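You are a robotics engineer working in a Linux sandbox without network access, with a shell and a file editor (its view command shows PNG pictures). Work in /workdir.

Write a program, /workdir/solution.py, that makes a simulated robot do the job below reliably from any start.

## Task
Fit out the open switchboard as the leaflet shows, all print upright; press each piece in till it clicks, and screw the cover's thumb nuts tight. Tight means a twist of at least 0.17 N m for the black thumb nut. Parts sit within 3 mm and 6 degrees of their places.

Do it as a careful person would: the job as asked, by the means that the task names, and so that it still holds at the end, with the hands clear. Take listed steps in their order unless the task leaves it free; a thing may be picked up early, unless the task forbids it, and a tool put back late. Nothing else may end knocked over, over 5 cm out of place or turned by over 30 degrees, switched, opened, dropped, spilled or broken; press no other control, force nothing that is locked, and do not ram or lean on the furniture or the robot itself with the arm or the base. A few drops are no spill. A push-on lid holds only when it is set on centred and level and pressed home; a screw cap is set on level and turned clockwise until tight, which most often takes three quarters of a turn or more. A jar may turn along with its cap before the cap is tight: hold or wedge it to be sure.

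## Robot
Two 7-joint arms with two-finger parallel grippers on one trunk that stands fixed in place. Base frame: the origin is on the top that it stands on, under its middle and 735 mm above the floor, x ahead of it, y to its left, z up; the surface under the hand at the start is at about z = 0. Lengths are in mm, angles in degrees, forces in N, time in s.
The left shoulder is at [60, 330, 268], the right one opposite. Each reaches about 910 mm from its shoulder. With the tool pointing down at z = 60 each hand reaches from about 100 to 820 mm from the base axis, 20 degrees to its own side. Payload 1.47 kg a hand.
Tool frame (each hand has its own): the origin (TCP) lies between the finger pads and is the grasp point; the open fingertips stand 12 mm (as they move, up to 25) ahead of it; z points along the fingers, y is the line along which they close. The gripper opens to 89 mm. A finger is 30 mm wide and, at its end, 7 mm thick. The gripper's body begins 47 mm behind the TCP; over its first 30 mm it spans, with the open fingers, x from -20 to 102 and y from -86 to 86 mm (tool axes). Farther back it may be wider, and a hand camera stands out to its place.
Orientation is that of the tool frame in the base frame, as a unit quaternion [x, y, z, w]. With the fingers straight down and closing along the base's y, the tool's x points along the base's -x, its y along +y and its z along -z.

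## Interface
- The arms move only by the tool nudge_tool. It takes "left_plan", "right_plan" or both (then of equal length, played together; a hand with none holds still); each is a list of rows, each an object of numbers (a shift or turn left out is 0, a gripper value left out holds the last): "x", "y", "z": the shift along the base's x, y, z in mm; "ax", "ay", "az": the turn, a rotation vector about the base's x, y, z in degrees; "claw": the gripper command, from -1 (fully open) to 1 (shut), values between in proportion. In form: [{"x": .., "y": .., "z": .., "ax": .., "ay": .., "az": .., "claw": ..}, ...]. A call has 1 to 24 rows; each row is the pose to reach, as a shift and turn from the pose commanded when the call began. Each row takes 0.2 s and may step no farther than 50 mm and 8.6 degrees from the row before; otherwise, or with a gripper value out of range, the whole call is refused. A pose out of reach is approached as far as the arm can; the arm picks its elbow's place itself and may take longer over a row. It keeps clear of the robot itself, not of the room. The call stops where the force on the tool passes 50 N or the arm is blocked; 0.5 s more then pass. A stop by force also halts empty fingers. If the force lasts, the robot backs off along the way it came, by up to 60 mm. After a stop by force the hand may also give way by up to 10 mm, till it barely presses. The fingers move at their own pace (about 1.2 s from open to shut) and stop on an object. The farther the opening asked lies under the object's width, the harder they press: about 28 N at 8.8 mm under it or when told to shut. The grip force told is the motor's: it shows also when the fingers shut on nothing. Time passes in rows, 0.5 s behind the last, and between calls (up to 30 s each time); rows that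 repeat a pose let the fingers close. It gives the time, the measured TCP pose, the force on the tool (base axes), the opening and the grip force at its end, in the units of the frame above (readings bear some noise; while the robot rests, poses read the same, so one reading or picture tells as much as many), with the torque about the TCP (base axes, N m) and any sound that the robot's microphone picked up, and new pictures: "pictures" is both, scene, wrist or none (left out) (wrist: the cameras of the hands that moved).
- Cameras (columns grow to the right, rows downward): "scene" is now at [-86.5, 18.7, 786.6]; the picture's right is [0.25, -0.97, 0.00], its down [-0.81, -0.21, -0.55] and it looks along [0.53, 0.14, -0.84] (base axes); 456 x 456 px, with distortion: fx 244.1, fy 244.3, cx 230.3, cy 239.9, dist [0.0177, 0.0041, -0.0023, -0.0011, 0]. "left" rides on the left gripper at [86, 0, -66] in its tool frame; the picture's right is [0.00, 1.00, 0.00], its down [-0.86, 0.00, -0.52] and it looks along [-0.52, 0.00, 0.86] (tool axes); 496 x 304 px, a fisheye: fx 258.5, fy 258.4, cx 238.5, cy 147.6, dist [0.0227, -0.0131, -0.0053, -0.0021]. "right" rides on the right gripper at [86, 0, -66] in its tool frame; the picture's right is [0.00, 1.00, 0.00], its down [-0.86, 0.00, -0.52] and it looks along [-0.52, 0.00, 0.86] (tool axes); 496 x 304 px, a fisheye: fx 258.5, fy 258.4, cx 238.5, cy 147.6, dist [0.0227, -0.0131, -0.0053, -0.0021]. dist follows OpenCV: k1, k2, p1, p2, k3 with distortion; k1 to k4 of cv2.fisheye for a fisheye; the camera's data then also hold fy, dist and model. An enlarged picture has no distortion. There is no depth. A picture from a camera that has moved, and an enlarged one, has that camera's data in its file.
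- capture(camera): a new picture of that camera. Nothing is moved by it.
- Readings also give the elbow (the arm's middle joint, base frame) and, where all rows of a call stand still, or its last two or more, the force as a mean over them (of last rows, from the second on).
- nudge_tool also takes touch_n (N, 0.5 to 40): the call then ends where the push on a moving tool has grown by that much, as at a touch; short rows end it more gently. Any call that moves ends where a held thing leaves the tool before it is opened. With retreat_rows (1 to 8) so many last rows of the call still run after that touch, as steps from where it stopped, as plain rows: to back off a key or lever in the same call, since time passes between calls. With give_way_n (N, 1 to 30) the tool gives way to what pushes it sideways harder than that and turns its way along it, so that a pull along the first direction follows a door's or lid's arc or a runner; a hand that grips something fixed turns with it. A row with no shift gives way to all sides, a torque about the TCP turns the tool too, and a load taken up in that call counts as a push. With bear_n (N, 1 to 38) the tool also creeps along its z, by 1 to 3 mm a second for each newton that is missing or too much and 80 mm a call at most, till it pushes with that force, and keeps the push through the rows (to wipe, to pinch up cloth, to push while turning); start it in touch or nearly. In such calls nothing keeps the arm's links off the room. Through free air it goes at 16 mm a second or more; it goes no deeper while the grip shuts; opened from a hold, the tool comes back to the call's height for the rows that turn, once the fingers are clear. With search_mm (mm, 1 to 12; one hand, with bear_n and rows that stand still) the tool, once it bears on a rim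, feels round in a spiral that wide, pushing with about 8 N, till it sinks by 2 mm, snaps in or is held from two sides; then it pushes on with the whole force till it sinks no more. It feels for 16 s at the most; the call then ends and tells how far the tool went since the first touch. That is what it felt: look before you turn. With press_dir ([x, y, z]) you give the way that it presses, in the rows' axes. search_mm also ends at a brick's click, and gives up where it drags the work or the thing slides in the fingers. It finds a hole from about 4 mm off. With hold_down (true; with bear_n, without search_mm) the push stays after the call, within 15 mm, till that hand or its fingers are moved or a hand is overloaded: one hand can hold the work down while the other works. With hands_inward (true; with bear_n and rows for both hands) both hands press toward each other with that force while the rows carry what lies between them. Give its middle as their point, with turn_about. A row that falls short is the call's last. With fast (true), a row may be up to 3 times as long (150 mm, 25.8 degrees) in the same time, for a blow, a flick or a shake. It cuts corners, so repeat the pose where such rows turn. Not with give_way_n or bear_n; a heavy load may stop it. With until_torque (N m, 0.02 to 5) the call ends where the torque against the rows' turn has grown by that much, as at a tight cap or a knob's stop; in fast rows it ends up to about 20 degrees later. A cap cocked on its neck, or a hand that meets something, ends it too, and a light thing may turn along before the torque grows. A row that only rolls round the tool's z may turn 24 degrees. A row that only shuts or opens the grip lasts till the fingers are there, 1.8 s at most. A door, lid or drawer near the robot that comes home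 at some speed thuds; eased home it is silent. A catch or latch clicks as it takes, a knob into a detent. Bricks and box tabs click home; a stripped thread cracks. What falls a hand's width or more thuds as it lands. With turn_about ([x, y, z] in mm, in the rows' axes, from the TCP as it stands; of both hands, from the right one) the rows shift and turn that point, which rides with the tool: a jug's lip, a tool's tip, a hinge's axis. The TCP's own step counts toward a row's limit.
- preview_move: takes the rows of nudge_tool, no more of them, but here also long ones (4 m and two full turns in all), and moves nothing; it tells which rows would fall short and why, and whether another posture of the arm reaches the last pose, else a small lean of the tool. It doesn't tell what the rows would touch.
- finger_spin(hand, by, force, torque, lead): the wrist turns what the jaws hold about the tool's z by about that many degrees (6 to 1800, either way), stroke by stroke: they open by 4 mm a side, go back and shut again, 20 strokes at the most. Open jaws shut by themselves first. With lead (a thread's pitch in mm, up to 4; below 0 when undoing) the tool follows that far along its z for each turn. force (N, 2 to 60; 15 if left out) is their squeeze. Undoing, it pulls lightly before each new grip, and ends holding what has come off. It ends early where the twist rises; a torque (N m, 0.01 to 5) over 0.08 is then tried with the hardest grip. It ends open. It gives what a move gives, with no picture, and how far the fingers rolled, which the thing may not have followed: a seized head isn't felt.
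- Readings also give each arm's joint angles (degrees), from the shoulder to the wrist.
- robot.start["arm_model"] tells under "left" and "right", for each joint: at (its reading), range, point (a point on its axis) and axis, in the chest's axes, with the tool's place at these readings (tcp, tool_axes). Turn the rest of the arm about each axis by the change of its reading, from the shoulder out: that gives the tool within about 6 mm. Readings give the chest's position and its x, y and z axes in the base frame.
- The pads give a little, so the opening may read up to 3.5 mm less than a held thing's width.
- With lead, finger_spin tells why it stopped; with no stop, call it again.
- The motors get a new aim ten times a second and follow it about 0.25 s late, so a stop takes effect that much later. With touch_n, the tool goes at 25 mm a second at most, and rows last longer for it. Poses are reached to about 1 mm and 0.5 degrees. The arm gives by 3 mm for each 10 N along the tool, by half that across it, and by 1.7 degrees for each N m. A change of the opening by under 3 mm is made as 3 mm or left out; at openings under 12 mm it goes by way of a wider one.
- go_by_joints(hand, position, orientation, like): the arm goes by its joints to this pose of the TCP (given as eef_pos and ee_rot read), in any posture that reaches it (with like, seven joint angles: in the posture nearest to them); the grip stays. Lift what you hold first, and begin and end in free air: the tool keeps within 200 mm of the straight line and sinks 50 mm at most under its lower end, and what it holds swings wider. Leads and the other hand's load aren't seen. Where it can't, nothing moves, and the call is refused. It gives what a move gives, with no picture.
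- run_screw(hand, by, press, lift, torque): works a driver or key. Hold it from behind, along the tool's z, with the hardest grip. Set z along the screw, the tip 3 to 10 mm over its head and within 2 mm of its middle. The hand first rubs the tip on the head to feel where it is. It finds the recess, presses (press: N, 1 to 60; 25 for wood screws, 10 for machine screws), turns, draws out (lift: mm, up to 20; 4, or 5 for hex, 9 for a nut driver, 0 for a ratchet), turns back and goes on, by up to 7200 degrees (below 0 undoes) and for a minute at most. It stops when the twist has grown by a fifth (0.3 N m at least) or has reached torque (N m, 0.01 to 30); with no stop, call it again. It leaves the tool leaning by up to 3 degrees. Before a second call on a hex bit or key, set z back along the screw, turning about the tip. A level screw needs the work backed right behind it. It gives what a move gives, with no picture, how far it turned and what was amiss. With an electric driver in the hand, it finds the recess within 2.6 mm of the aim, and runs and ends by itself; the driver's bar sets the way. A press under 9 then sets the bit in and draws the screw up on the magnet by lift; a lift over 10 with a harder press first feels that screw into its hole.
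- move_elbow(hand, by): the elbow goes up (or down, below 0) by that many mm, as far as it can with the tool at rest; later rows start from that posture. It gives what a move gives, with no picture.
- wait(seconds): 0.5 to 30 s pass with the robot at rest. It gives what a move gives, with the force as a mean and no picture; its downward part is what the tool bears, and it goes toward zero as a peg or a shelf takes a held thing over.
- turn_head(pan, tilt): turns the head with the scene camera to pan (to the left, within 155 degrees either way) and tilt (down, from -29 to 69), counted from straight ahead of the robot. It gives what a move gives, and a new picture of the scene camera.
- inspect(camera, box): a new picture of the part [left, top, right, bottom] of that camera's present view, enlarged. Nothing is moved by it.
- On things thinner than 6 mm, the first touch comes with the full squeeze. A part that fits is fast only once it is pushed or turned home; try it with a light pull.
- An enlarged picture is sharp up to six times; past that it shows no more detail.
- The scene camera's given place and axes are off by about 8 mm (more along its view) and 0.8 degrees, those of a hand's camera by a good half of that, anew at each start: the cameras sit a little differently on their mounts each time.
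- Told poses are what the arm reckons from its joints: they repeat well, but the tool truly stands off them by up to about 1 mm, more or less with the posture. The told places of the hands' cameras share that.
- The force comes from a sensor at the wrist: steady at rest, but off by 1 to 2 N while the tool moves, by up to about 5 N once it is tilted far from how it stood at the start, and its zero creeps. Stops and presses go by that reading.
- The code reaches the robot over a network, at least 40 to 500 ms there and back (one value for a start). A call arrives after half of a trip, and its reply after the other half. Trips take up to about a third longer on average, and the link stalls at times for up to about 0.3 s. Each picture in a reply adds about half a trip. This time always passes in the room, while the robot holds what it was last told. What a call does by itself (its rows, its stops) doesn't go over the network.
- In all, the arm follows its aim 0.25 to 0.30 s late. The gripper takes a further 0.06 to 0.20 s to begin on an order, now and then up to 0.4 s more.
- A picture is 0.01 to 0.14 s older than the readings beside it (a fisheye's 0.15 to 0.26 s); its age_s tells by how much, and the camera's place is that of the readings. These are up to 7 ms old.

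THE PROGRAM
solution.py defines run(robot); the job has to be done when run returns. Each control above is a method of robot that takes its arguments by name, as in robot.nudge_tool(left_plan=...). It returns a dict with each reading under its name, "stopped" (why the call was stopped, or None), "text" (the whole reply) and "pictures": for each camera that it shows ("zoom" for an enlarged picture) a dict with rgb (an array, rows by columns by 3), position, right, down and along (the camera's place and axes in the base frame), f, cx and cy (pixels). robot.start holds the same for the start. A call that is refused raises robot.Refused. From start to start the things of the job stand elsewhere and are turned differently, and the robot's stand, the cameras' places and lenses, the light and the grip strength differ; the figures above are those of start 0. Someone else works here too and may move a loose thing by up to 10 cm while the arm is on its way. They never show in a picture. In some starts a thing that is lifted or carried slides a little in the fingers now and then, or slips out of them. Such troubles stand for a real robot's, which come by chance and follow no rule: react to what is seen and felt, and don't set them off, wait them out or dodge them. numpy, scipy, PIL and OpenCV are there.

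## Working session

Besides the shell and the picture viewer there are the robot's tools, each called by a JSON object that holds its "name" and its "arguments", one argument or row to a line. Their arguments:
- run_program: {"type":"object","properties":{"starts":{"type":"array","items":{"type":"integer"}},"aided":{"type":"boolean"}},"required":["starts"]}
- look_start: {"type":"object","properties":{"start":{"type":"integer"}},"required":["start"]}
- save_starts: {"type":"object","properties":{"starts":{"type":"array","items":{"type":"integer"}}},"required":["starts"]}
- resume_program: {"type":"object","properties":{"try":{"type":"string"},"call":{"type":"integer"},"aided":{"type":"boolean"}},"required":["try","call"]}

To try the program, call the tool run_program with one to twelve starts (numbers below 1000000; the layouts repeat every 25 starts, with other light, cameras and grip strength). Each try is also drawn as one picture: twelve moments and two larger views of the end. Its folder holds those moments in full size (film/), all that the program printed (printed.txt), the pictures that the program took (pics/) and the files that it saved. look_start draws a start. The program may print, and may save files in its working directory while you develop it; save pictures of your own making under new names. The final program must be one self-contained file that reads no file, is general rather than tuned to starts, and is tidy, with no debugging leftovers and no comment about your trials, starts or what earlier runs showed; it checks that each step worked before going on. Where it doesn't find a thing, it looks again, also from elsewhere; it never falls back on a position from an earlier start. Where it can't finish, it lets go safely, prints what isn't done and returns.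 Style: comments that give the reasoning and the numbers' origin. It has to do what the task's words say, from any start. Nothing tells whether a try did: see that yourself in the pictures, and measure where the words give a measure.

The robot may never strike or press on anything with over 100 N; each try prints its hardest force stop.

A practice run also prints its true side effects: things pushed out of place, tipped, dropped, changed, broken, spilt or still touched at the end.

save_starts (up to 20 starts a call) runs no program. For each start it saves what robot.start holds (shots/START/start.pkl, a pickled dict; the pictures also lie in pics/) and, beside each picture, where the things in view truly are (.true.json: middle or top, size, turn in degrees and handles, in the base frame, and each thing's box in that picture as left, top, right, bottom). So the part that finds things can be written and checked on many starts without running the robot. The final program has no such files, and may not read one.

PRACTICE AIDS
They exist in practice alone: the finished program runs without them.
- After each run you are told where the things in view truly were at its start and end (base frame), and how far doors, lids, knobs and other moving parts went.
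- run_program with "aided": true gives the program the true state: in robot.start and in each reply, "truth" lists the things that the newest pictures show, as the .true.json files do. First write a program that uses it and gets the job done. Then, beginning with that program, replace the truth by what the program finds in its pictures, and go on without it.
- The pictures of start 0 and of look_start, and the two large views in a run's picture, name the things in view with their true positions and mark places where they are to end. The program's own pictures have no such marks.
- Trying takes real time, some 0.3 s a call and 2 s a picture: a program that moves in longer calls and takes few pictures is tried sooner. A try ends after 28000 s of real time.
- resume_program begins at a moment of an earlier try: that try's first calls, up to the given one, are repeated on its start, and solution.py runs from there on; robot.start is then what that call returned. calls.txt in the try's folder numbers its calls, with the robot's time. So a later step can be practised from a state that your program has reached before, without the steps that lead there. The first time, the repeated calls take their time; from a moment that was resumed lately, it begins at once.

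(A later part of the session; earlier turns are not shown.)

```bash
cd /workdir && ls && wc -l src/*.py && cat build.sh
```

```text
base.py
boxfit.pkl
build.sh
cal.pkl
dbg.py
e1.py
e2.py
ed.py
fitbox.py
fitbox2.py
fitcover.py
fitparts.py
fitparts2.py
geo.py
gm.py
kin.py
lab.pkl
lab.py
lay.py
lay2.py
mont.py
mos.py
partfit.pkl
pics
pk.py
pv.py
runs
sh.sh
shots
sol.py
solution.py
src
src_bak1
start0
survey.py
t10.py
t11.py
t12.py
t13.py
t14.py
t15.py
t16.py
t17.py
t18.py
t19.py
t2.py
t20.py
t21.py
t22.py
t23.py
t24.py
t25.py
t26.py
t27.py
t28.py
t29.py
t3.py
t30.py
t4.py
t5.py
t6.py
t6b.py
t7.py
t8.py
t9.py
tab.py
tri.py
tv.py
v
x1.py
x2.py
x3.py
x4.py
    53 src/1_frames.py
   199 src/2_shapes.py
   345 src/3_vision.py
   219 src/4_finding.py
   273 src/5_arms.py
   118 src/6_holds.py
   200 src/7_bench.py
   191 src/8_planner.py
   312 src/9_job.py
  1910 total
#!/bin/bash
cd /workdir; python3 - <<'P'
import glob
open('sol.py','w').write('\n\n'.join(open(f).read() for f in sorted(glob.glob('src/[0-9]*.py'))))
P
if [ "$1" = go ]; then cp sol.py solution.py; elif [ -n "$1" ]; then cat sol.py dbg.py "$@" > solution.py; fi
```

```bash
cd /workdir && cat src/1_frames.py src/2_shapes.py
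```

```text
"""Fits out the switchboard as its leaflet shows.

Both hand cameras are calibrated on the switchboard itself, then every piece is found by
fitting its measured shape to the pictures.  The left hand fits all pieces from above.  A piece
that lies on its side is picked by the right hand and handed over; one that is out of reach or
hemmed in is first moved to a free spot.  Lengths are in mm, angles in degrees, forces in N.
"""
import collections
import functools
import itertools

import cv2
import numpy as np
from numpy.linalg import inv, norm
from scipy.optimize import least_squares
from scipy.spatial.distance import cdist
from scipy.spatial.transform import Rotation

# ---------------------------------------------------------------------------------------------
# Frames: a pose is a 4 x 4 matrix.
# ---------------------------------------------------------------------------------------------
AXES = X, Y, Z = np.eye(3)


def frame(at=(0, 0, 0), turn=(0, 0, 0)):
    """The pose with this origin and this rotation vector."""
    pose = np.eye(4)
    pose[:3, :3] = Rotation.from_rotvec(turn, degrees=True).as_matrix()
    pose[:3, 3] = at
    return pose


def from_axes(at, x, y, z):
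    return np.vstack([np.column_stack([x, y, z, at]), [0, 0, 0, 1]]).astype(float)


def put(pose, points):
    """Points of the pose's own frame, in the outer frame."""
    return np.asarray(points) @ pose[:3, :3].T + pose[:3, 3]


def turned(pose, about, turn):
    """The pose turned about a point; point and rotation vector are in the outer frame."""
    return frame(about, turn) @ frame(-np.asarray(about)) @ pose


def turn_between(a, b):
    """The rotation vector, in the outer frame, that takes pose a to pose b."""
    return Rotation.from_matrix(b[:3, :3] @ a[:3, :3].T).as_rotvec(degrees=True)


def unit(v):
    return v / (norm(v, axis=-1, keepdims=True) + 1e-9)
# ---------------------------------------------------------------------------------------------
# Shapes.  All sizes are measured from enlarged pictures, to about 0.2 mm.
# ---------------------------------------------------------------------------------------------
COLOURS = WOOD, WHITE, DARK, ORANGE, RED, YELLOW, GREEN, BLUE, KHAKI, RUST, METAL = range(11)


class Solid:
    """A shape made of blocks (colour, x0, x1, y0, y1, z0, z1), with an eighth entry for the
    axis of a round one.  A later block paints over an earlier one, which makes labels."""

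    def __init__(self, blocks, step=3.0):
        spans = np.array([block[1:7] for block in blocks], float).reshape(-1, 3, 2)
        self.mid, self.half = spans.mean(2), np.ptp(spans, axis=2) / 2
        self.paint = np.array([block[0] for block in blocks])
        self.radial = np.array([1 - AXES[b[7]] if len(b) > 7 else 0 * X for b in blocks])
        self.low, self.high = spans.min((0, 2)), spans.max((0, 2))
        self.centre, self.radius = (self.low + self.high) / 2, norm(self.high - self.low) / 2
        self.blocks, self.step = blocks, step

    def block_at(self, points):
        """The index of the last block that holds each point, or -1."""
        q = (points[:, None] - self.mid) / self.half
        inside = (abs(q) < 1).all(2) & (norm(q * self.radial, axis=2) < 1)
        return np.where(inside, np.arange(len(self.mid)), -1).max(1)

    def _grid(self, block, fixed):
        """Points on a block with the given axes held at +-1, and the normals of those faces."""
        counts = np.ceil(2 * self.half[block] / self.step).astype(int)
        ticks = [[fixed[a]] if a in fixed else (np.arange(n) + .5) / n * 2 - 1
                 for a, n in enumerate(counts)]
        q = np.array(list(itertools.product(*ticks)), float)
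        radial = self.radial[block]
        outward = unit(q * radial)
        q = q * (1 - radial) + outward * abs(q * radial).max(1, keepdims=True)
        normals = [outward if radial[a] else np.tile(AXES[a] * side, (len(q), 1))
                   for a, side in fixed.items()]
        return self.mid[block] + q * self.half[block], normals

    def faces(self):
        """Points on the outer faces: position, normal, colour and the area each stands for."""
        found = []
        for block, axis, side in itertools.product(range(len(self.mid)), range(3), (-1, 1)):
            p, (n,) = self._grid(block, {axis: side})
            area = 4 * self.half[block].prod() / self.half[block, axis] / len(p)
            bare = (self.block_at(p + .02 * n) < 0) & (self.block_at(p - .02 * n) == block)
            found.append(np.c_[p, n, np.tile([self.paint[block], area], (len(p), 1))][bare])
        found = np.vstack(found)
        return found[:, :3], found[:, 3:6], found[:, 6].astype(int), found[:, 7]

    def edges(self):
        """Points on creases and colour borders: position and the two faces' normals."""
        found = []
        for block, a in itertools.product(range(len(self.mid)), range(3)):
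            b = (a + 1) % 3
            if self.half[block, (a + 2) % 3] < .7 or self.radial[block, [a, b]].all():
                continue
            for sa, sb in itertools.product((-1, 1), repeat=2):
                p, (n, m) = self._grid(block, {a: sa, b: sb})
                around = np.array([self.block_at(p + .02 * (i * n + j * m))
                                   for i, j in ((-1, -1), (-1, 1), (1, -1), (1, 1))])
                around = np.sort(np.where(around < 0, -1, self.paint[around]), 0)
                filled = (around >= 0).sum(0)
                shows = (filled % 2 == 1) | (filled == 2) & (around[2] != around[3])
                # Only a ridge is seen from where one of its own faces is; the ray test
                # decides for the others.
                found.append(np.c_[p, n, m, filled == 1][shows])
        found = np.vstack(found)
        return found[:, :3], found[:, 3:6], found[:, 6:9], found[:, 9] > 0

    def skin(self):
        return np.vstack([self.faces[0], self.edges[0]])

    def hides(self, points, eye):
        """Whether the solid lies between each point and the eye (both in its own frame)."""
        ray = (eye - points).astype(np.float32)
        start = (points + .4 * unit(ray)).astype(np.float32)
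        half = self.half * (1 - .3 * self.radial)  # the square inside a round block
        enter, leave = 0., 1 - 30 / norm(ray, axis=1)[:, None]  # not the camera's own housing
        for a in range(3):
            pace = 1 / (ray[:, a, None] + 1e-6)
            middle = (self.mid[:, a].astype(np.float32) - start[:, a, None]) * pace
            spread = half[:, a].astype(np.float32) * abs(pace)
            enter, leave = np.maximum(enter, middle - spread), np.minimum(leave, middle + spread)
        return (enter < leave).any(1)

    def distance(self, points):
        """How far each point (in its own frame) is from the blocks; below 0 inside."""
        out = abs(points[:, None] - self.mid) - self.half
        return (norm(np.maximum(out, 0), axis=2) + np.minimum(out.max(2), 0)).min(1)


def lowest(solid, pose):
    return put(pose, solid.skin)[:, 2].min()


def standing(solid, up):
    """The solid's pose on the top, over the origin, with this direction of its own pointing up."""
    turn = unit(np.cross(up, Z)) * np.degrees(np.arccos(up[2])) if up[2] > -1 else X * 180
    pose = frame(turn=turn) @ frame(-solid.centre)
    return frame(-Z * lowest(solid, pose)) @ pose


def rod(colour, x, y, radius, z0, z1):
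    return colour, x - radius, x + radius, y - radius, y + radius, z0, z1, 2


def module_body(half):
    """A rail module up to its shoulders.  The frames of all pieces have x along the rail, y
    towards the box's back wall and z up from their underside."""
    poles = (0,) if half < 10 else (-9, 9)
    return ([(WHITE, -half, half, -40, 40, 6, 44)]
            + [(WHITE, -half, half, 18 * s, 40 * s, 0, 6) for s in (-1, 1)]
            + [rod(METAL, x, y, 4, 43.7, 44) for x in poles for y in (-31, 31)])


def switch(half, colour):
    return Solid(module_body(half) + [
        (WHITE, -half, half, -22.4, 22.4, 44, 66),
        (colour, .7 - half, half - .7, 16.6, 21.7, 65.7, 66),
        (colour, 2.4 - half, half - 2.4, -16.7, -7.3, 66, 74.5)])


def surge_base():
    walls = [(WHITE, x0, x1, -20, 20, 22, 42) for x0, x1 in ((-17.8, -16), (-1.5, 1.5), (16, 17.8))]
    ends = [(WHITE, -17.8, 17.8, y0 * s, y1 * s, 22, top)
            for s in (-1, 1) for y0, y1, top in ((20, 40, 44), (20, 22.5, 56))]
    return Solid([(WHITE, -17.8, 17.8, -40, 40, 6, 22)] + walls + ends + module_body(17.8)[1:]
                 + [(ORANGE, -11.8, 11.8, 39.7 * s, 40 * s, 26.1, 36) for s in (-1, 1)])


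def terminal_bar(colour):
    return Solid([(colour, -32, 32, -5.5, 5.5, 0, 16.2), (METAL, -29.8, 29.8, -3.2, 3.2, 16.2, 21.1)])


STUDS = (-146.3, 45.6), (146.3, 45.6)
BOX_TOP, RAIL_TOP = 52.1, 11.5
SHAPES = {
    "blue bar": terminal_bar(BLUE),
    "green bar": terminal_bar(GREEN),
    "entry plate": Solid([(DARK, -40, 40, -2, 2, 0, 34.3)]
                         + [(DARK, x - 8, x + 8, -5, 5, 9.2, 25.2, 1) for x in (-21, 0, 21)], step=2),
    "main switch": switch(17.8, RED),
    "leakage switch": switch(17.8, DARK),
    "surge base": surge_base(),
    "cartridge": Solid([(ORANGE, -6.9, 6.9, -19.4, 19.4, 0, 49.8),
                        (GREEN, -4, 4, -5, 5, 49.5, 49.8)]),
    "green breaker": switch(8.8, GREEN),
    "blue breaker": switch(8.8, BLUE),
    "yellow breaker": switch(8.8, YELLOW),
    "cover": Solid([(WHITE, -162, 162, 23.5 * s, 93 * s, 0, 3) for s in (-1, 1)]
                   + [(WHITE, 128.5 * s, 162 * s, -23.5, 23.5, 0, 3) for s in (-1, 1)]
                   + [(WHITE, 45 * s, 95 * s, 56 * s, 64 * s, 3, 22) for s in (-1, 1)]
                   + [rod(METAL, x, y, 3.75, 2.7, 3) for x, y in STUDS]
                   + [rod(YELLOW, 110, -72, 7, 2.7, 3)], step=5),
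    "nut": Solid([rod(DARK, 0, 0, 12.5, 5, 17), rod(METAL, 0, 0, 6, 0, 5), rod(METAL, 0, 0, 3.2, 16.7, 17)], step=2),
    "blank": Solid([(WHITE, -8.5, 8.5, -22.4, 22.4, 0, 23), (WHITE, -8.5, 8.5, -26.3, 26.3, 8, 10)],
                   step=2),
}
BOX = Solid(
    [(WHITE, -162, 162, -93, 93, 0, 4), (WHITE, -162, 162, -93, -89, 4, BOX_TOP),
     (WHITE, -41, 41, 89, 93, 4, 17.5), (KHAKI, -127, 127, -17.5, 17.5, 4, RAIL_TOP)]
    + [block for s, colour in ((-1, BLUE), (1, GREEN)) for block in (
        (WHITE, 158 * s, 162 * s, -89, 89, 4, BOX_TOP),              # end wall
        (WHITE, 41 * s, 162 * s, 89, 93, 4, BOX_TOP),                # back wall beside the slot
        (WHITE, 35 * s, 46 * s, 93.6, 96.8, 17.5, BOX_TOP),          # the slot's guides
        (WHITE, 35 * s, 46 * s, 85.4, 88.5, 17.5, BOX_TOP),
        (WHITE, 127 * s, 133 * s, -20, 20, 4, 26.5),                 # the rail's end stop
        (WHITE, 49.6 * s, 120.5 * s, 55.7, 73.1, 4, 25.2),           # the bar's holder and its rim
        (colour, 49.6 * s, 120.5 * s, 55.7, 58, 25.2, 31.3),
        (colour, 49.6 * s, 120.5 * s, 70.8, 73.1, 25.2, 31.3),
        (colour, 49.6 * s, 52 * s, 58, 70.8, 25.2, 31.3),
        (colour, 118.1 * s, 120.5 * s, 58, 70.8, 25.2, 31.3),
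        rod(WHITE, 146.3 * s, 45.6, 6.5, 4, BOX_TOP),                # post and stud
        rod(METAL, 146.3 * s, 45.6, 3, BOX_TOP, 65.5),
        (METAL, 162 * s, 184 * s, -11, 11, 0, 3))],                  # the tab it is screwed down by
    step=5)


def fingertip(opening):
    """How far the fingertips stand ahead of the TCP: they swing on an arc as they close."""
    return 25 - .0029 * (opening - 22) ** 2


@functools.lru_cache(None)
def gripper(opening, sweep=0):
    """The hand in its tool frame, drawn out backwards by the way it comes along z."""
    inner, tip = opening / 2, fingertip(opening)
    blocks = [(-22, 28, -54, 54, -150, -47), (-53, 0, -18, 18, -118, -79),  # body, its rear box
              (28, 109, -14, 14, -98, -63), (-45, 45, -45, 45, -250, -150)]  # camera, wrist
    for s in (-1, 1):
        blocks += [(-15, 15, s * inner, s * (inner + 7), tip - 39, tip),             # pad
                   (-8, 8, s * (inner + 7), s * (inner + 13), tip - 43, tip - 7),    # its backing
                   (-12, 12, s * inner, s * (inner + 18), tip - 50, tip - 36),       # knuckle
                   (-12, 12, s * max(inner - 10, 0), s * (inner + 35), -70, tip - 47),  # links
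                   (-12, 12, 0, s * max(55, inner + 45), -90, tip - 58)]
    return Solid([(DARK, *b[:4], b[4] - sweep, b[5]) for b in blocks], step=6)
```

```bash
cd /workdir && cat src/3_vision.py
```

```text
# ---------------------------------------------------------------------------------------------
# Pictures: colours, edges, and fitting a shape to them.
# ---------------------------------------------------------------------------------------------
# Each colour from glare through full light to deep shade, as measured on the pieces: (log
# brightness, log red/green, log blue/green) against the picture's white.
SHADES = {
    WOOD: [(-.21, .1, -.11), (-.33, .15, -.19), (-.53, .2, -.26), (-.98, .22, -.3), (-1.4, .23, -.3)],
    WHITE: [(.11, -.01, .01), (.01, 0, 0), (-.23, .02, -.03), (-.4, .06, -.08), (-.63, .09, -.11)],
    DARK: [(-.45, .01, -.01), (-.8, .03, -.03), (-1.26, .07, -.07), (-1.9, .06, -.05)],
    ORANGE: [(-.11, .26, -.09), (-.26, .39, -.2), (-.37, .47, -.31), (-.83, .55, -.51), (-1.2, .68, -.87)],
    RED: [(-.13, .27, -.01), (-.35, .43, -.05), (-.51, .65, -.1), (-.94, .74, -.22), (-1.2, .82, -.25)],
    YELLOW: [(-.06, .08, -.16), (-.15, .14, -.28), (-.25, .18, -.4), (-.36, .2, -.53), (-.75, .26, -.82)],
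    GREEN: [(-.18, -.12, -.09), (-.46, -.26, -.23), (-.61, -.4, -.32), (-.73, -.48, -.38), (-1.3, -.42, -.43)],
    BLUE: [(-.24, -.04, .07), (-.4, -.15, .19), (-.5, -.25, .27), (-.83, -.35, .33), (-1.4, -.22, .2)],
    KHAKI: [(.01, .01, -.07), (-.14, .03, -.11), (-.28, .04, -.16), (-.57, .07, -.25)],
    RUST: [(-.75, .16, -.05), (-1, .22, -.08), (-1.3, .28, -.13)],  # the scrap tray
}
LOOK_LOW, LOOK_STEP, LOOK_COUNT = np.array([[-2.2, -.8, -1.2], [.08, .015, .015], [32, 128, 128]], np.float32)


@functools.cache
def colour_table():
    """How well each colour suits (0 to 255) a grid of looks."""
    looks = np.indices(LOOK_COUNT.astype(int), np.float32).reshape(3, -1).T * LOOK_STEP + LOOK_LOW
    table = np.zeros((len(looks), len(COLOURS)), np.float32)
    for colour, knots in SHADES.items():
        shades = np.vstack([np.linspace(a, b, 4) for a, b in zip(knots, knots[1:])]).astype(np.float32)
        for shade in shades:
            # The hue scatters more in the shade, where grain tells, and in strong colours.
            scatter = .018 + .025 * max(-shade[0], 0) + .06 * norm(shade[1:])
            off = (((looks - shade) / np.float32([.15, scatter, scatter])) ** 2).sum(1)
            table[:, colour] = np.maximum(table[:, colour], (1 + off / 8) ** -5.5 / scatter)  # Student's t
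    table /= table.max(1, keepdims=True)  # so a look that two colours share counts for both
    table[:, METAL] = .5  # it mirrors whatever is near, so it speaks neither for nor against
    return (table * 255).astype(np.uint8).reshape(*LOOK_COUNT.astype(int), -1)


class Camera:
    """A hand camera: how it truly sits against its told place, and its colour cast."""

    def __init__(self):
        self.error, self.calibrated, self.white = np.eye(4), False, None

    def balance(self, views):
        """The white pieces are the bluest things on the wooden top."""
        pixels = np.vstack([view.rgb[::4, ::4].reshape(-1, 3) for view in views]).astype(float)
        low, high = np.percentile(pixels[:, 2], (90, 98))
        self.white = pixels[(pixels[:, 2] >= low) & (pixels[:, 2] <= high)].mean(0)


class View:
    """An enlarged picture (these have no distortion) and the hands that may stand in it."""

    def __init__(self, picture, camera, hands):
        self.rgb, self.camera, self.hands = picture["rgb"], camera, hands
        u, _, vt = np.linalg.svd(np.column_stack([picture[k] for k in ("right", "down", "along")]))
        self.told = from_axes(picture["position"], *(u @ vt).T)
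        self.f, self.centre = picture["f"], np.array([picture["cx"], picture["cy"]])
        self.size = np.array(self.rgb.shape[1::-1])

    @property
    def pose(self):
        return self.told @ self.camera.error

    def project(self, points):
        """Pixels of base-frame points, and the millimetres that a pixel spans there."""
        q = put(inv(self.pose), points)
        scale = np.maximum(q[:, 2], 1) / self.f
        return q[:, :2] / scale[:, None] + self.centre, scale

    def rays(self, pixels):
        return unit(np.c_[(pixels - self.centre) / self.f, np.ones(len(pixels))]) @ self.pose[:3, :3].T

    def takes_in(self, centre, radius):
        """Whether any of this ball is in the picture."""
        pixels, scale = self.project([centre])
        return (abs(pixels - self.size / 2) < self.size / 2 + radius / scale).all()

    def colours(self):
        smooth = cv2.GaussianBlur(self.rgb.astype(np.float32), (0, 0), 1)
        looks = np.log((smooth / np.float32(self.camera.white) + .03) / 1.03) \
            @ np.float32([[1 / 3, 1, 0], [1 / 3, -1, -1], [1 / 3, 0, 1]])
        cells = np.clip(np.rint((looks - LOOK_LOW) / LOOK_STEP), 0, LOOK_COUNT - 1).astype(int)
        return colour_table()[cells[..., 0], cells[..., 1], cells[..., 2]]

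    def slopes(self):
        """Gradients across and down; the root evens out their size in light and shade."""
        smooth = cv2.GaussianBlur(np.sqrt(self.rgb.astype(np.float32) * 255), (0, 0), 1)
        return [cv2.Sobel(smooth, -1, *d, scale=1 / 8) for d in ((1, 0), (0, 1))]

    def lines(self):
        """How clear an edge there is (0 to 255) along each of six level directions."""
        middle = self.pose[:3, 3] + 300 * self.pose[:3, 2]
        ways = [[np.cos(a), np.sin(a), 0] for a in np.arange(6) * np.pi / 6]
        (gx, gy), lines = self.slopes, []
        for tx, ty in np.float32(unit(self.project(middle + ways)[0] - self.centre)):
            strength = norm(gy * tx - gx * ty, axis=2) - 2 * norm(gx * tx + gy * ty, axis=2)
            lines.append(cv2.dilate(np.uint8(np.clip(strength - 1, 0, 2.5) * 102), np.ones((3, 3))))
        return lines

    def open_sky(self):
        """255 where no hand stands in the picture."""
        rows, columns = np.indices(self.size[::-1] // 8) * 8 + 4
        rays = self.rays(np.c_[columns.ravel(), rows.ravel()])
        free = self.sees(self.pose[:3, 3] + rays * 200, []).reshape(rows.shape)
        free = cv2.erode(free.astype(np.uint8) * 255, np.ones((3, 3)))
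        return cv2.resize(free, tuple(self.size), interpolation=cv2.INTER_NEAREST)

    def sees(self, points, things):
        """Which base-frame points are in the picture and behind no hand and none of things."""
        pixels, _ = self.project(points)
        seen = ((pixels > 3) & (pixels < self.size - 4)).all(1)
        eye = self.pose[:3, 3]
        for solid, pose in things + self.hands:
            rays, to = unit(points - eye), put(pose, solid.centre) - eye
            near = seen & (to @ to - (rays @ to) ** 2 < solid.radius ** 2)
            if near.any():
                back = inv(pose)
                seen[near] = ~solid.hides(put(back, points[near]), put(back, eye))
        return seen


def edge_clues(view, solid, pose, others, reach):
    """For each edge point in sight: how the picture's edge moves with a shift and a turn of the
    solid about its centre, and where within reach (mm) the picture has edges, and how clear."""
    local, n, m, ridge = solid.edges
    eye = view.pose[:3, 3]
    sight = unit(put(inv(pose), eye) - local)
    points, along = put(pose, local), np.cross(n, m)
    # An edge seen nearly end on has no direction in the picture.
    use = (~ridge | (np.maximum((sight * n).sum(1), (sight * m).sum(1)) > 0)) \
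        & (abs((sight * along).sum(1)) < .97)
    use[use] = view.sees(points[use], [(solid, pose)] + others)
    if use.sum() < 8:
        return None
    points, along = points[use], along[use] @ pose[:3, :3].T
    across = unit(np.cross(along, points - eye))
    pixels, scale = view.project(points)
    step = view.project(points + across)[0] - pixels
    tangent = unit(view.project(points + along)[0] - pixels)
    offsets = np.linspace(-reach, reach, int(np.clip(2.5 * reach / scale.mean(), 9, 41)))
    where = (pixels[:, None] + offsets[:, None] * step[:, None]).astype(np.float32)
    gx, gy = (cv2.remap(g, where, None, cv2.INTER_CUBIC) for g in view.slopes)
    tx, ty = tangent.T[:, :, None, None].astype(np.float32)
    strength = norm(gy * tx - gx * ty, axis=2) - norm(gx * tx + gy * ty, axis=2)
    a, b, c = strength[:, :-2], strength[:, 1:-1], strength[:, 2:]
    found = offsets[1:-1] + (offsets[1] - offsets[0]) * (a - c) / np.minimum(a - 2 * b + c, -1e-6) / 2
    clarity = np.where((b > a) & (b >= c), np.clip((b - 1) / 8, 0, 1), 0)  # grain stays under 1
    best = np.argsort(-clarity, 1)[:, :5]
    lever = np.radians(np.cross(points - put(pose, solid.centre), across))
    return (np.c_[across, lever], np.take_along_axis(np.clip(found, -reach, reach), best, 1),
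            np.take_along_axis(clarity, best, 1), scale)


def fit(views, solid, pose, others=(), loose=(5, 5, 5, 5, 5, 5), axes=np.eye(4), reaches=(5, 2.5, 1.5)):
    """The pose near the given one at which the solid's edges lie on the pictures' edges, and
    the share of its edges that then do.  loose is how far it is expected to be off, as a shift
    along and a turn about the given axes."""
    centre = put(pose, solid.centre)
    views = [view for view in views if view.takes_in(centre, solid.radius)]
    # The arm's told pose is off by some 0.1 degrees with its posture, so each of several views
    # may see the solid shifted by that much.  These shifts follow the pose's six unknowns.
    drifts = [.002 * norm(view.pose[:3, 3] - centre) if len(views) > 1 else .01 for view in views]
    prior = np.diag(np.r_[loose, np.repeat(drifts, 3)] ** -2.)
    basis = np.kron(np.eye(2), axes[:3, :3])
    prior[:6, :6] = basis @ prior[:6, :6] @ basis.T
    total, share = np.zeros(len(prior)), 0.
    for reach in reaches:
        clues = []
        for k, view in enumerate(views):
            own = slice(6 + 3 * k, 9 + 3 * k)
            clue = edge_clues(view, solid, frame(total[own]) @ pose, list(others), reach)
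            if clue:
                moves = np.zeros((len(clue[0]), len(total)))
                moves[:, :6], moves[:, own] = clue[0], clue[0][:, :3]
                clues.append((moves, *clue[1:]))
        if not clues:
            return pose, 0.
        moves, found, clarity, scale = map(np.concatenate, zip(*clues))
        change = np.zeros(len(total))
        # Every edge in reach pulls, weighted by how near it is, and that nearness is asked for
        # more and more strictly; so a wrong first match doesn't stick.
        for spread in np.geomspace(reach / 2, reach / 5, 8):
            spread = np.maximum(spread, .7 * scale)[:, None]
            match = clarity * np.exp(-((found - (moves @ change)[:, None]) / spread) ** 2 / 2)
            weight = match / (match.sum(1, keepdims=True) + .1) / spread ** 2
            weight *= .2  # neighbouring points share their errors: five count as one
            change = np.linalg.solve(moves.T @ (moves * weight.sum(1)[:, None]) + prior,
                                     moves.T @ (weight * found).sum(1) - prior @ total)
        total += change
        pose = frame(change[:3]) @ turned(pose, put(pose, solid.centre), change[3:6])
        miss = (found - (moves @ change)[:, None]) / np.maximum(.5, .8 * scale)[:, None]
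        share = (np.minimum(3 * clarity, 1) * np.exp(-miss ** 2 / 2)).max(1).mean()
    return pose, share


def colour_votes(views, solid, pose, others=()):
    """For each colour: the area in sight (mm2, summed over the views) that should have it, and
    how much of that does."""
    local, normals, paint, area = solid.faces
    points = put(pose, local)
    due, met = np.zeros((2, len(COLOURS)))
    for view in views:
        facing = (unit(put(inv(pose), view.pose[:3, 3]) - local) * normals).sum(1)
        use = facing > .1
        use[use] = view.sees(points[use], [(solid, pose)] + list(others))
        column, row = np.rint(view.project(points[use])[0]).astype(int).T
        shown = area[use] * facing[use]
        due += np.bincount(paint[use], shown, len(COLOURS))
        met += np.bincount(paint[use], shown * view.colours[row, column, paint[use]] / 255, len(COLOURS))
    return due, met


class Slices:
    """Level cuts through the room: how far all the views agree that a spot has a colour.  A top
    face shows sharply in the cut at its own height and is blurred in all others."""
    CELL = 2.0

    def __init__(self, views, middle, radius):
        self.views, self.cuts = views, {}
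        self.corner = np.array(middle[:2]) - radius
        self.count = int(2 * radius / self.CELL)

    def cells(self, points):
        """Rows and columns of base-frame points; those outside go to the border."""
        cells = np.rint((points[..., :2] - self.corner) / self.CELL).astype(int)
        return tuple(np.moveaxis(np.clip(cells, 0, self.count - 1), -1, 0)[::-1])

    def lay(self, view, image, height):
        """An image of this view laid on the level plane, and where the view shows that plane."""
        plane = np.array([[self.CELL, 0, self.corner[0]], [0, self.CELL, self.corner[1]],
                          [0, 0, height], [0, 0, 1]])
        lens = np.array([[view.f, 0, view.centre[0]], [0, view.f, view.centre[1]], [0, 0, 1]])
        laid, seen = cv2.split(cv2.warpPerspective(
            cv2.merge([image, view.open_sky]), lens @ inv(view.pose)[:3] @ plane,
            (self.count, self.count), flags=cv2.INTER_LINEAR | cv2.WARP_INVERSE_MAP))
        return laid * (seen == 255), seen == 255

    def cut(self, height, colour):
        key = 3 * round(height / 3), colour
        if key not in self.cuts:
            chance, seen = map(np.array, zip(*(self.lay(view, view.colours[..., colour], key[0])
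                                               for view in self.views)))
            mean = chance.sum(0, np.float32) / np.maximum(seen.sum(0, np.uint8), 1)
            least = np.where(seen, chance, 255).min(0)
            self.cuts[key] = np.where(seen.any(0), (mean + least) / 510, np.float32(.49))
        return self.cuts[key]

    def line_cuts(self, height):
        key = 3 * round(height / 3), "lines"
        if key not in self.cuts:
            self.cuts[key] = np.zeros((6, self.count, self.count), np.float32)
            for k, cut in enumerate(self.cuts[key]):
                clear, seen = map(np.array, zip(*(self.lay(view, view.lines[k], key[0]) for view in self.views)))
                cut += clear.sum(0, np.float32) / np.maximum(seen.sum(0, np.uint8), 1) / 255
        return self.cuts[key]

    def bare(self):
        """Where some view sees the wooden top."""
        wood = np.max([self.lay(view, view.colours[..., WOOD], 0)[0] for view in self.views], 0)
        _, labels, stats, _ = cv2.connectedComponentsWithStats(np.uint8(wood > 200), connectivity=4)
        return (wood > 200) & (stats[labels, cv2.CC_STAT_AREA] > 400)  # not specks, such as rust

    def grown(self, cells, radius):
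        """The cells within this distance of the given ones."""
        return cv2.distanceTransform(np.uint8(~cells), cv2.DIST_L2, 5) <= radius / self.CELL

    def tops(self, things):
        """The height of the known things over each cell."""
        tops = np.zeros((self.count, self.count), np.float32)
        for solid, pose in things:
            points = put(pose, solid.skin)
            np.maximum.at(tops, self.cells(points), points[:, 2])
        return cv2.morphologyEx(tops, cv2.MORPH_CLOSE, np.ones((3, 3)))

    def search(self, solid, up, height, within):
        """Scores and poses of the solid, resting this way up at this height, where its top faces
        have their colours and edges, and a rim around them has other colours."""
        pattern = [(spot + Z * height, *more) for spot, *more in top_pattern(solid, tuple(up))]
        rest = frame(Z * height) @ standing(solid, up)
        anchor, _, colour, _ = pattern[0]
        yaws = np.radians(np.arange(0, 360, min(6, 250 / solid.radius)))
        cells = np.flatnonzero((self.cut(anchor[2], colour) > (.5 if colour == WHITE else .1)) & within)
        cell, yaw = (a.ravel().astype(np.int32) for a in np.meshgrid(cells, np.arange(len(yaws))))
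        score = np.zeros(len(cell), np.float32)
        for k, (spot, sign, colour, way) in enumerate(pattern):
            shift = complex(*(spot - anchor)[:2]) * np.exp(1j * yaws) / self.CELL
            shift = np.rint(shift.imag) * self.count + np.rint(shift.real)
            if colour is None:
                cut = self.line_cuts(spot[2])
                shift += np.rint((way + yaws) * 6 / np.pi) % 6 * self.count ** 2
            else:
                cut = self.cut(spot[2], colour)
            score += sign * cut.take(cell + shift.astype(np.int32)[yaw], mode="clip")
            if k % 18 == 17:  # drop the hopeless early; a perfect match scores 2 for each 3 spots
                keep = score > .2 * (k - 8)
                cell, yaw, score = cell[keep], yaw[keep], score[keep]
        score *= 1.5 / len(pattern)
        facing = np.exp(1j * yaws[yaw])
        origin = complex(*self.corner) + self.CELL * (cell % self.count + 1j * (cell // self.count)) \
            - facing * complex(*anchor[:2])
        middle = origin + facing * complex(*put(rest, solid.centre)[:2])
        poses, hits = [], np.zeros(len(score))
        while score.max(initial=0) > 0:
            k = score.argmax()
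            poses.append((score[k], frame([origin[k].real, origin[k].imag, 0], Z * np.degrees(yaws[yaw[k]])) @ rest))
            near = abs(middle - middle[k]) < max(solid.radius / 2, 15)
            hits += near
            score[near & (abs(facing - facing[k]) < .7) | (hits > 1)] = 0  # two turns for one place
        return poses


@functools.cache
def top_pattern(solid, way_up, count=48):
    """What shows of a resting solid from above, as (spot, sign, colour, direction), by turns: a
    spot just under a top face, one just outside of it, and one on an edge."""
    local, normals, paint, area = solid.faces
    back = inv(rest := standing(solid, way_up))
    eye = put(back, [0, 0, 1e5])
    up = (normals @ way_up > .7) & ~solid.hides(local, eye) & (paint != METAL)
    spots, paint, area = put(rest, local[up]), paint[up], area[up]
    rim = np.vstack([spots + (2.5 + solid.step / 2) * way for way in (X, Y, -X, -Y)])
    outside = (solid.distance(put(back, rim - Z)) > 2) & ~solid.hides(put(back, rim), eye)
    rim, rim_paint = rim[outside], np.tile(paint, 4)[outside]
    # A thin top is easily missed, while a spot a little deeper is covered from all sides.
    blocks = solid.block_at(local[up] - .02 * normals[up])
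    spots[:, 2] -= np.minimum(solid.half[blocks] @ np.abs(way_up), 3)
    local, n, m, _ = solid.edges
    along = np.cross(n, m) @ rest[:3, :3].T
    level = (abs(along[:, 2]) < .2) & (np.maximum(n @ way_up, m @ way_up) > .7) & ~solid.hides(local, eye)
    edges, ways = put(rest, local[level]), np.arctan2(along[level, 1], along[level, 0])
    # A small patch of colour says more than its area.
    shares = np.bincount(paint, area, len(COLOURS)) ** .4
    dice = np.random.default_rng(0)
    inner, outer = (dice.choice(len(p), count, p=p / p.sum()) for p in (
        shares[c] / np.bincount(c)[c] for c in (paint, rim_paint)))
    # The first spot anchors the search: it is the one nearest to the middle.
    inner = np.roll(inner, -int(norm((spots[inner] - put(rest, solid.centre))[:, :2], axis=1).argmin()))
    return [entry for i, o, e in zip(inner, outer, dice.choice(len(edges), count)) for entry in (
        (spots[i], 1, paint[i], None), (rim[o], -1, rim_paint[o], None), (edges[e], 1, None, ways[e]))]
```

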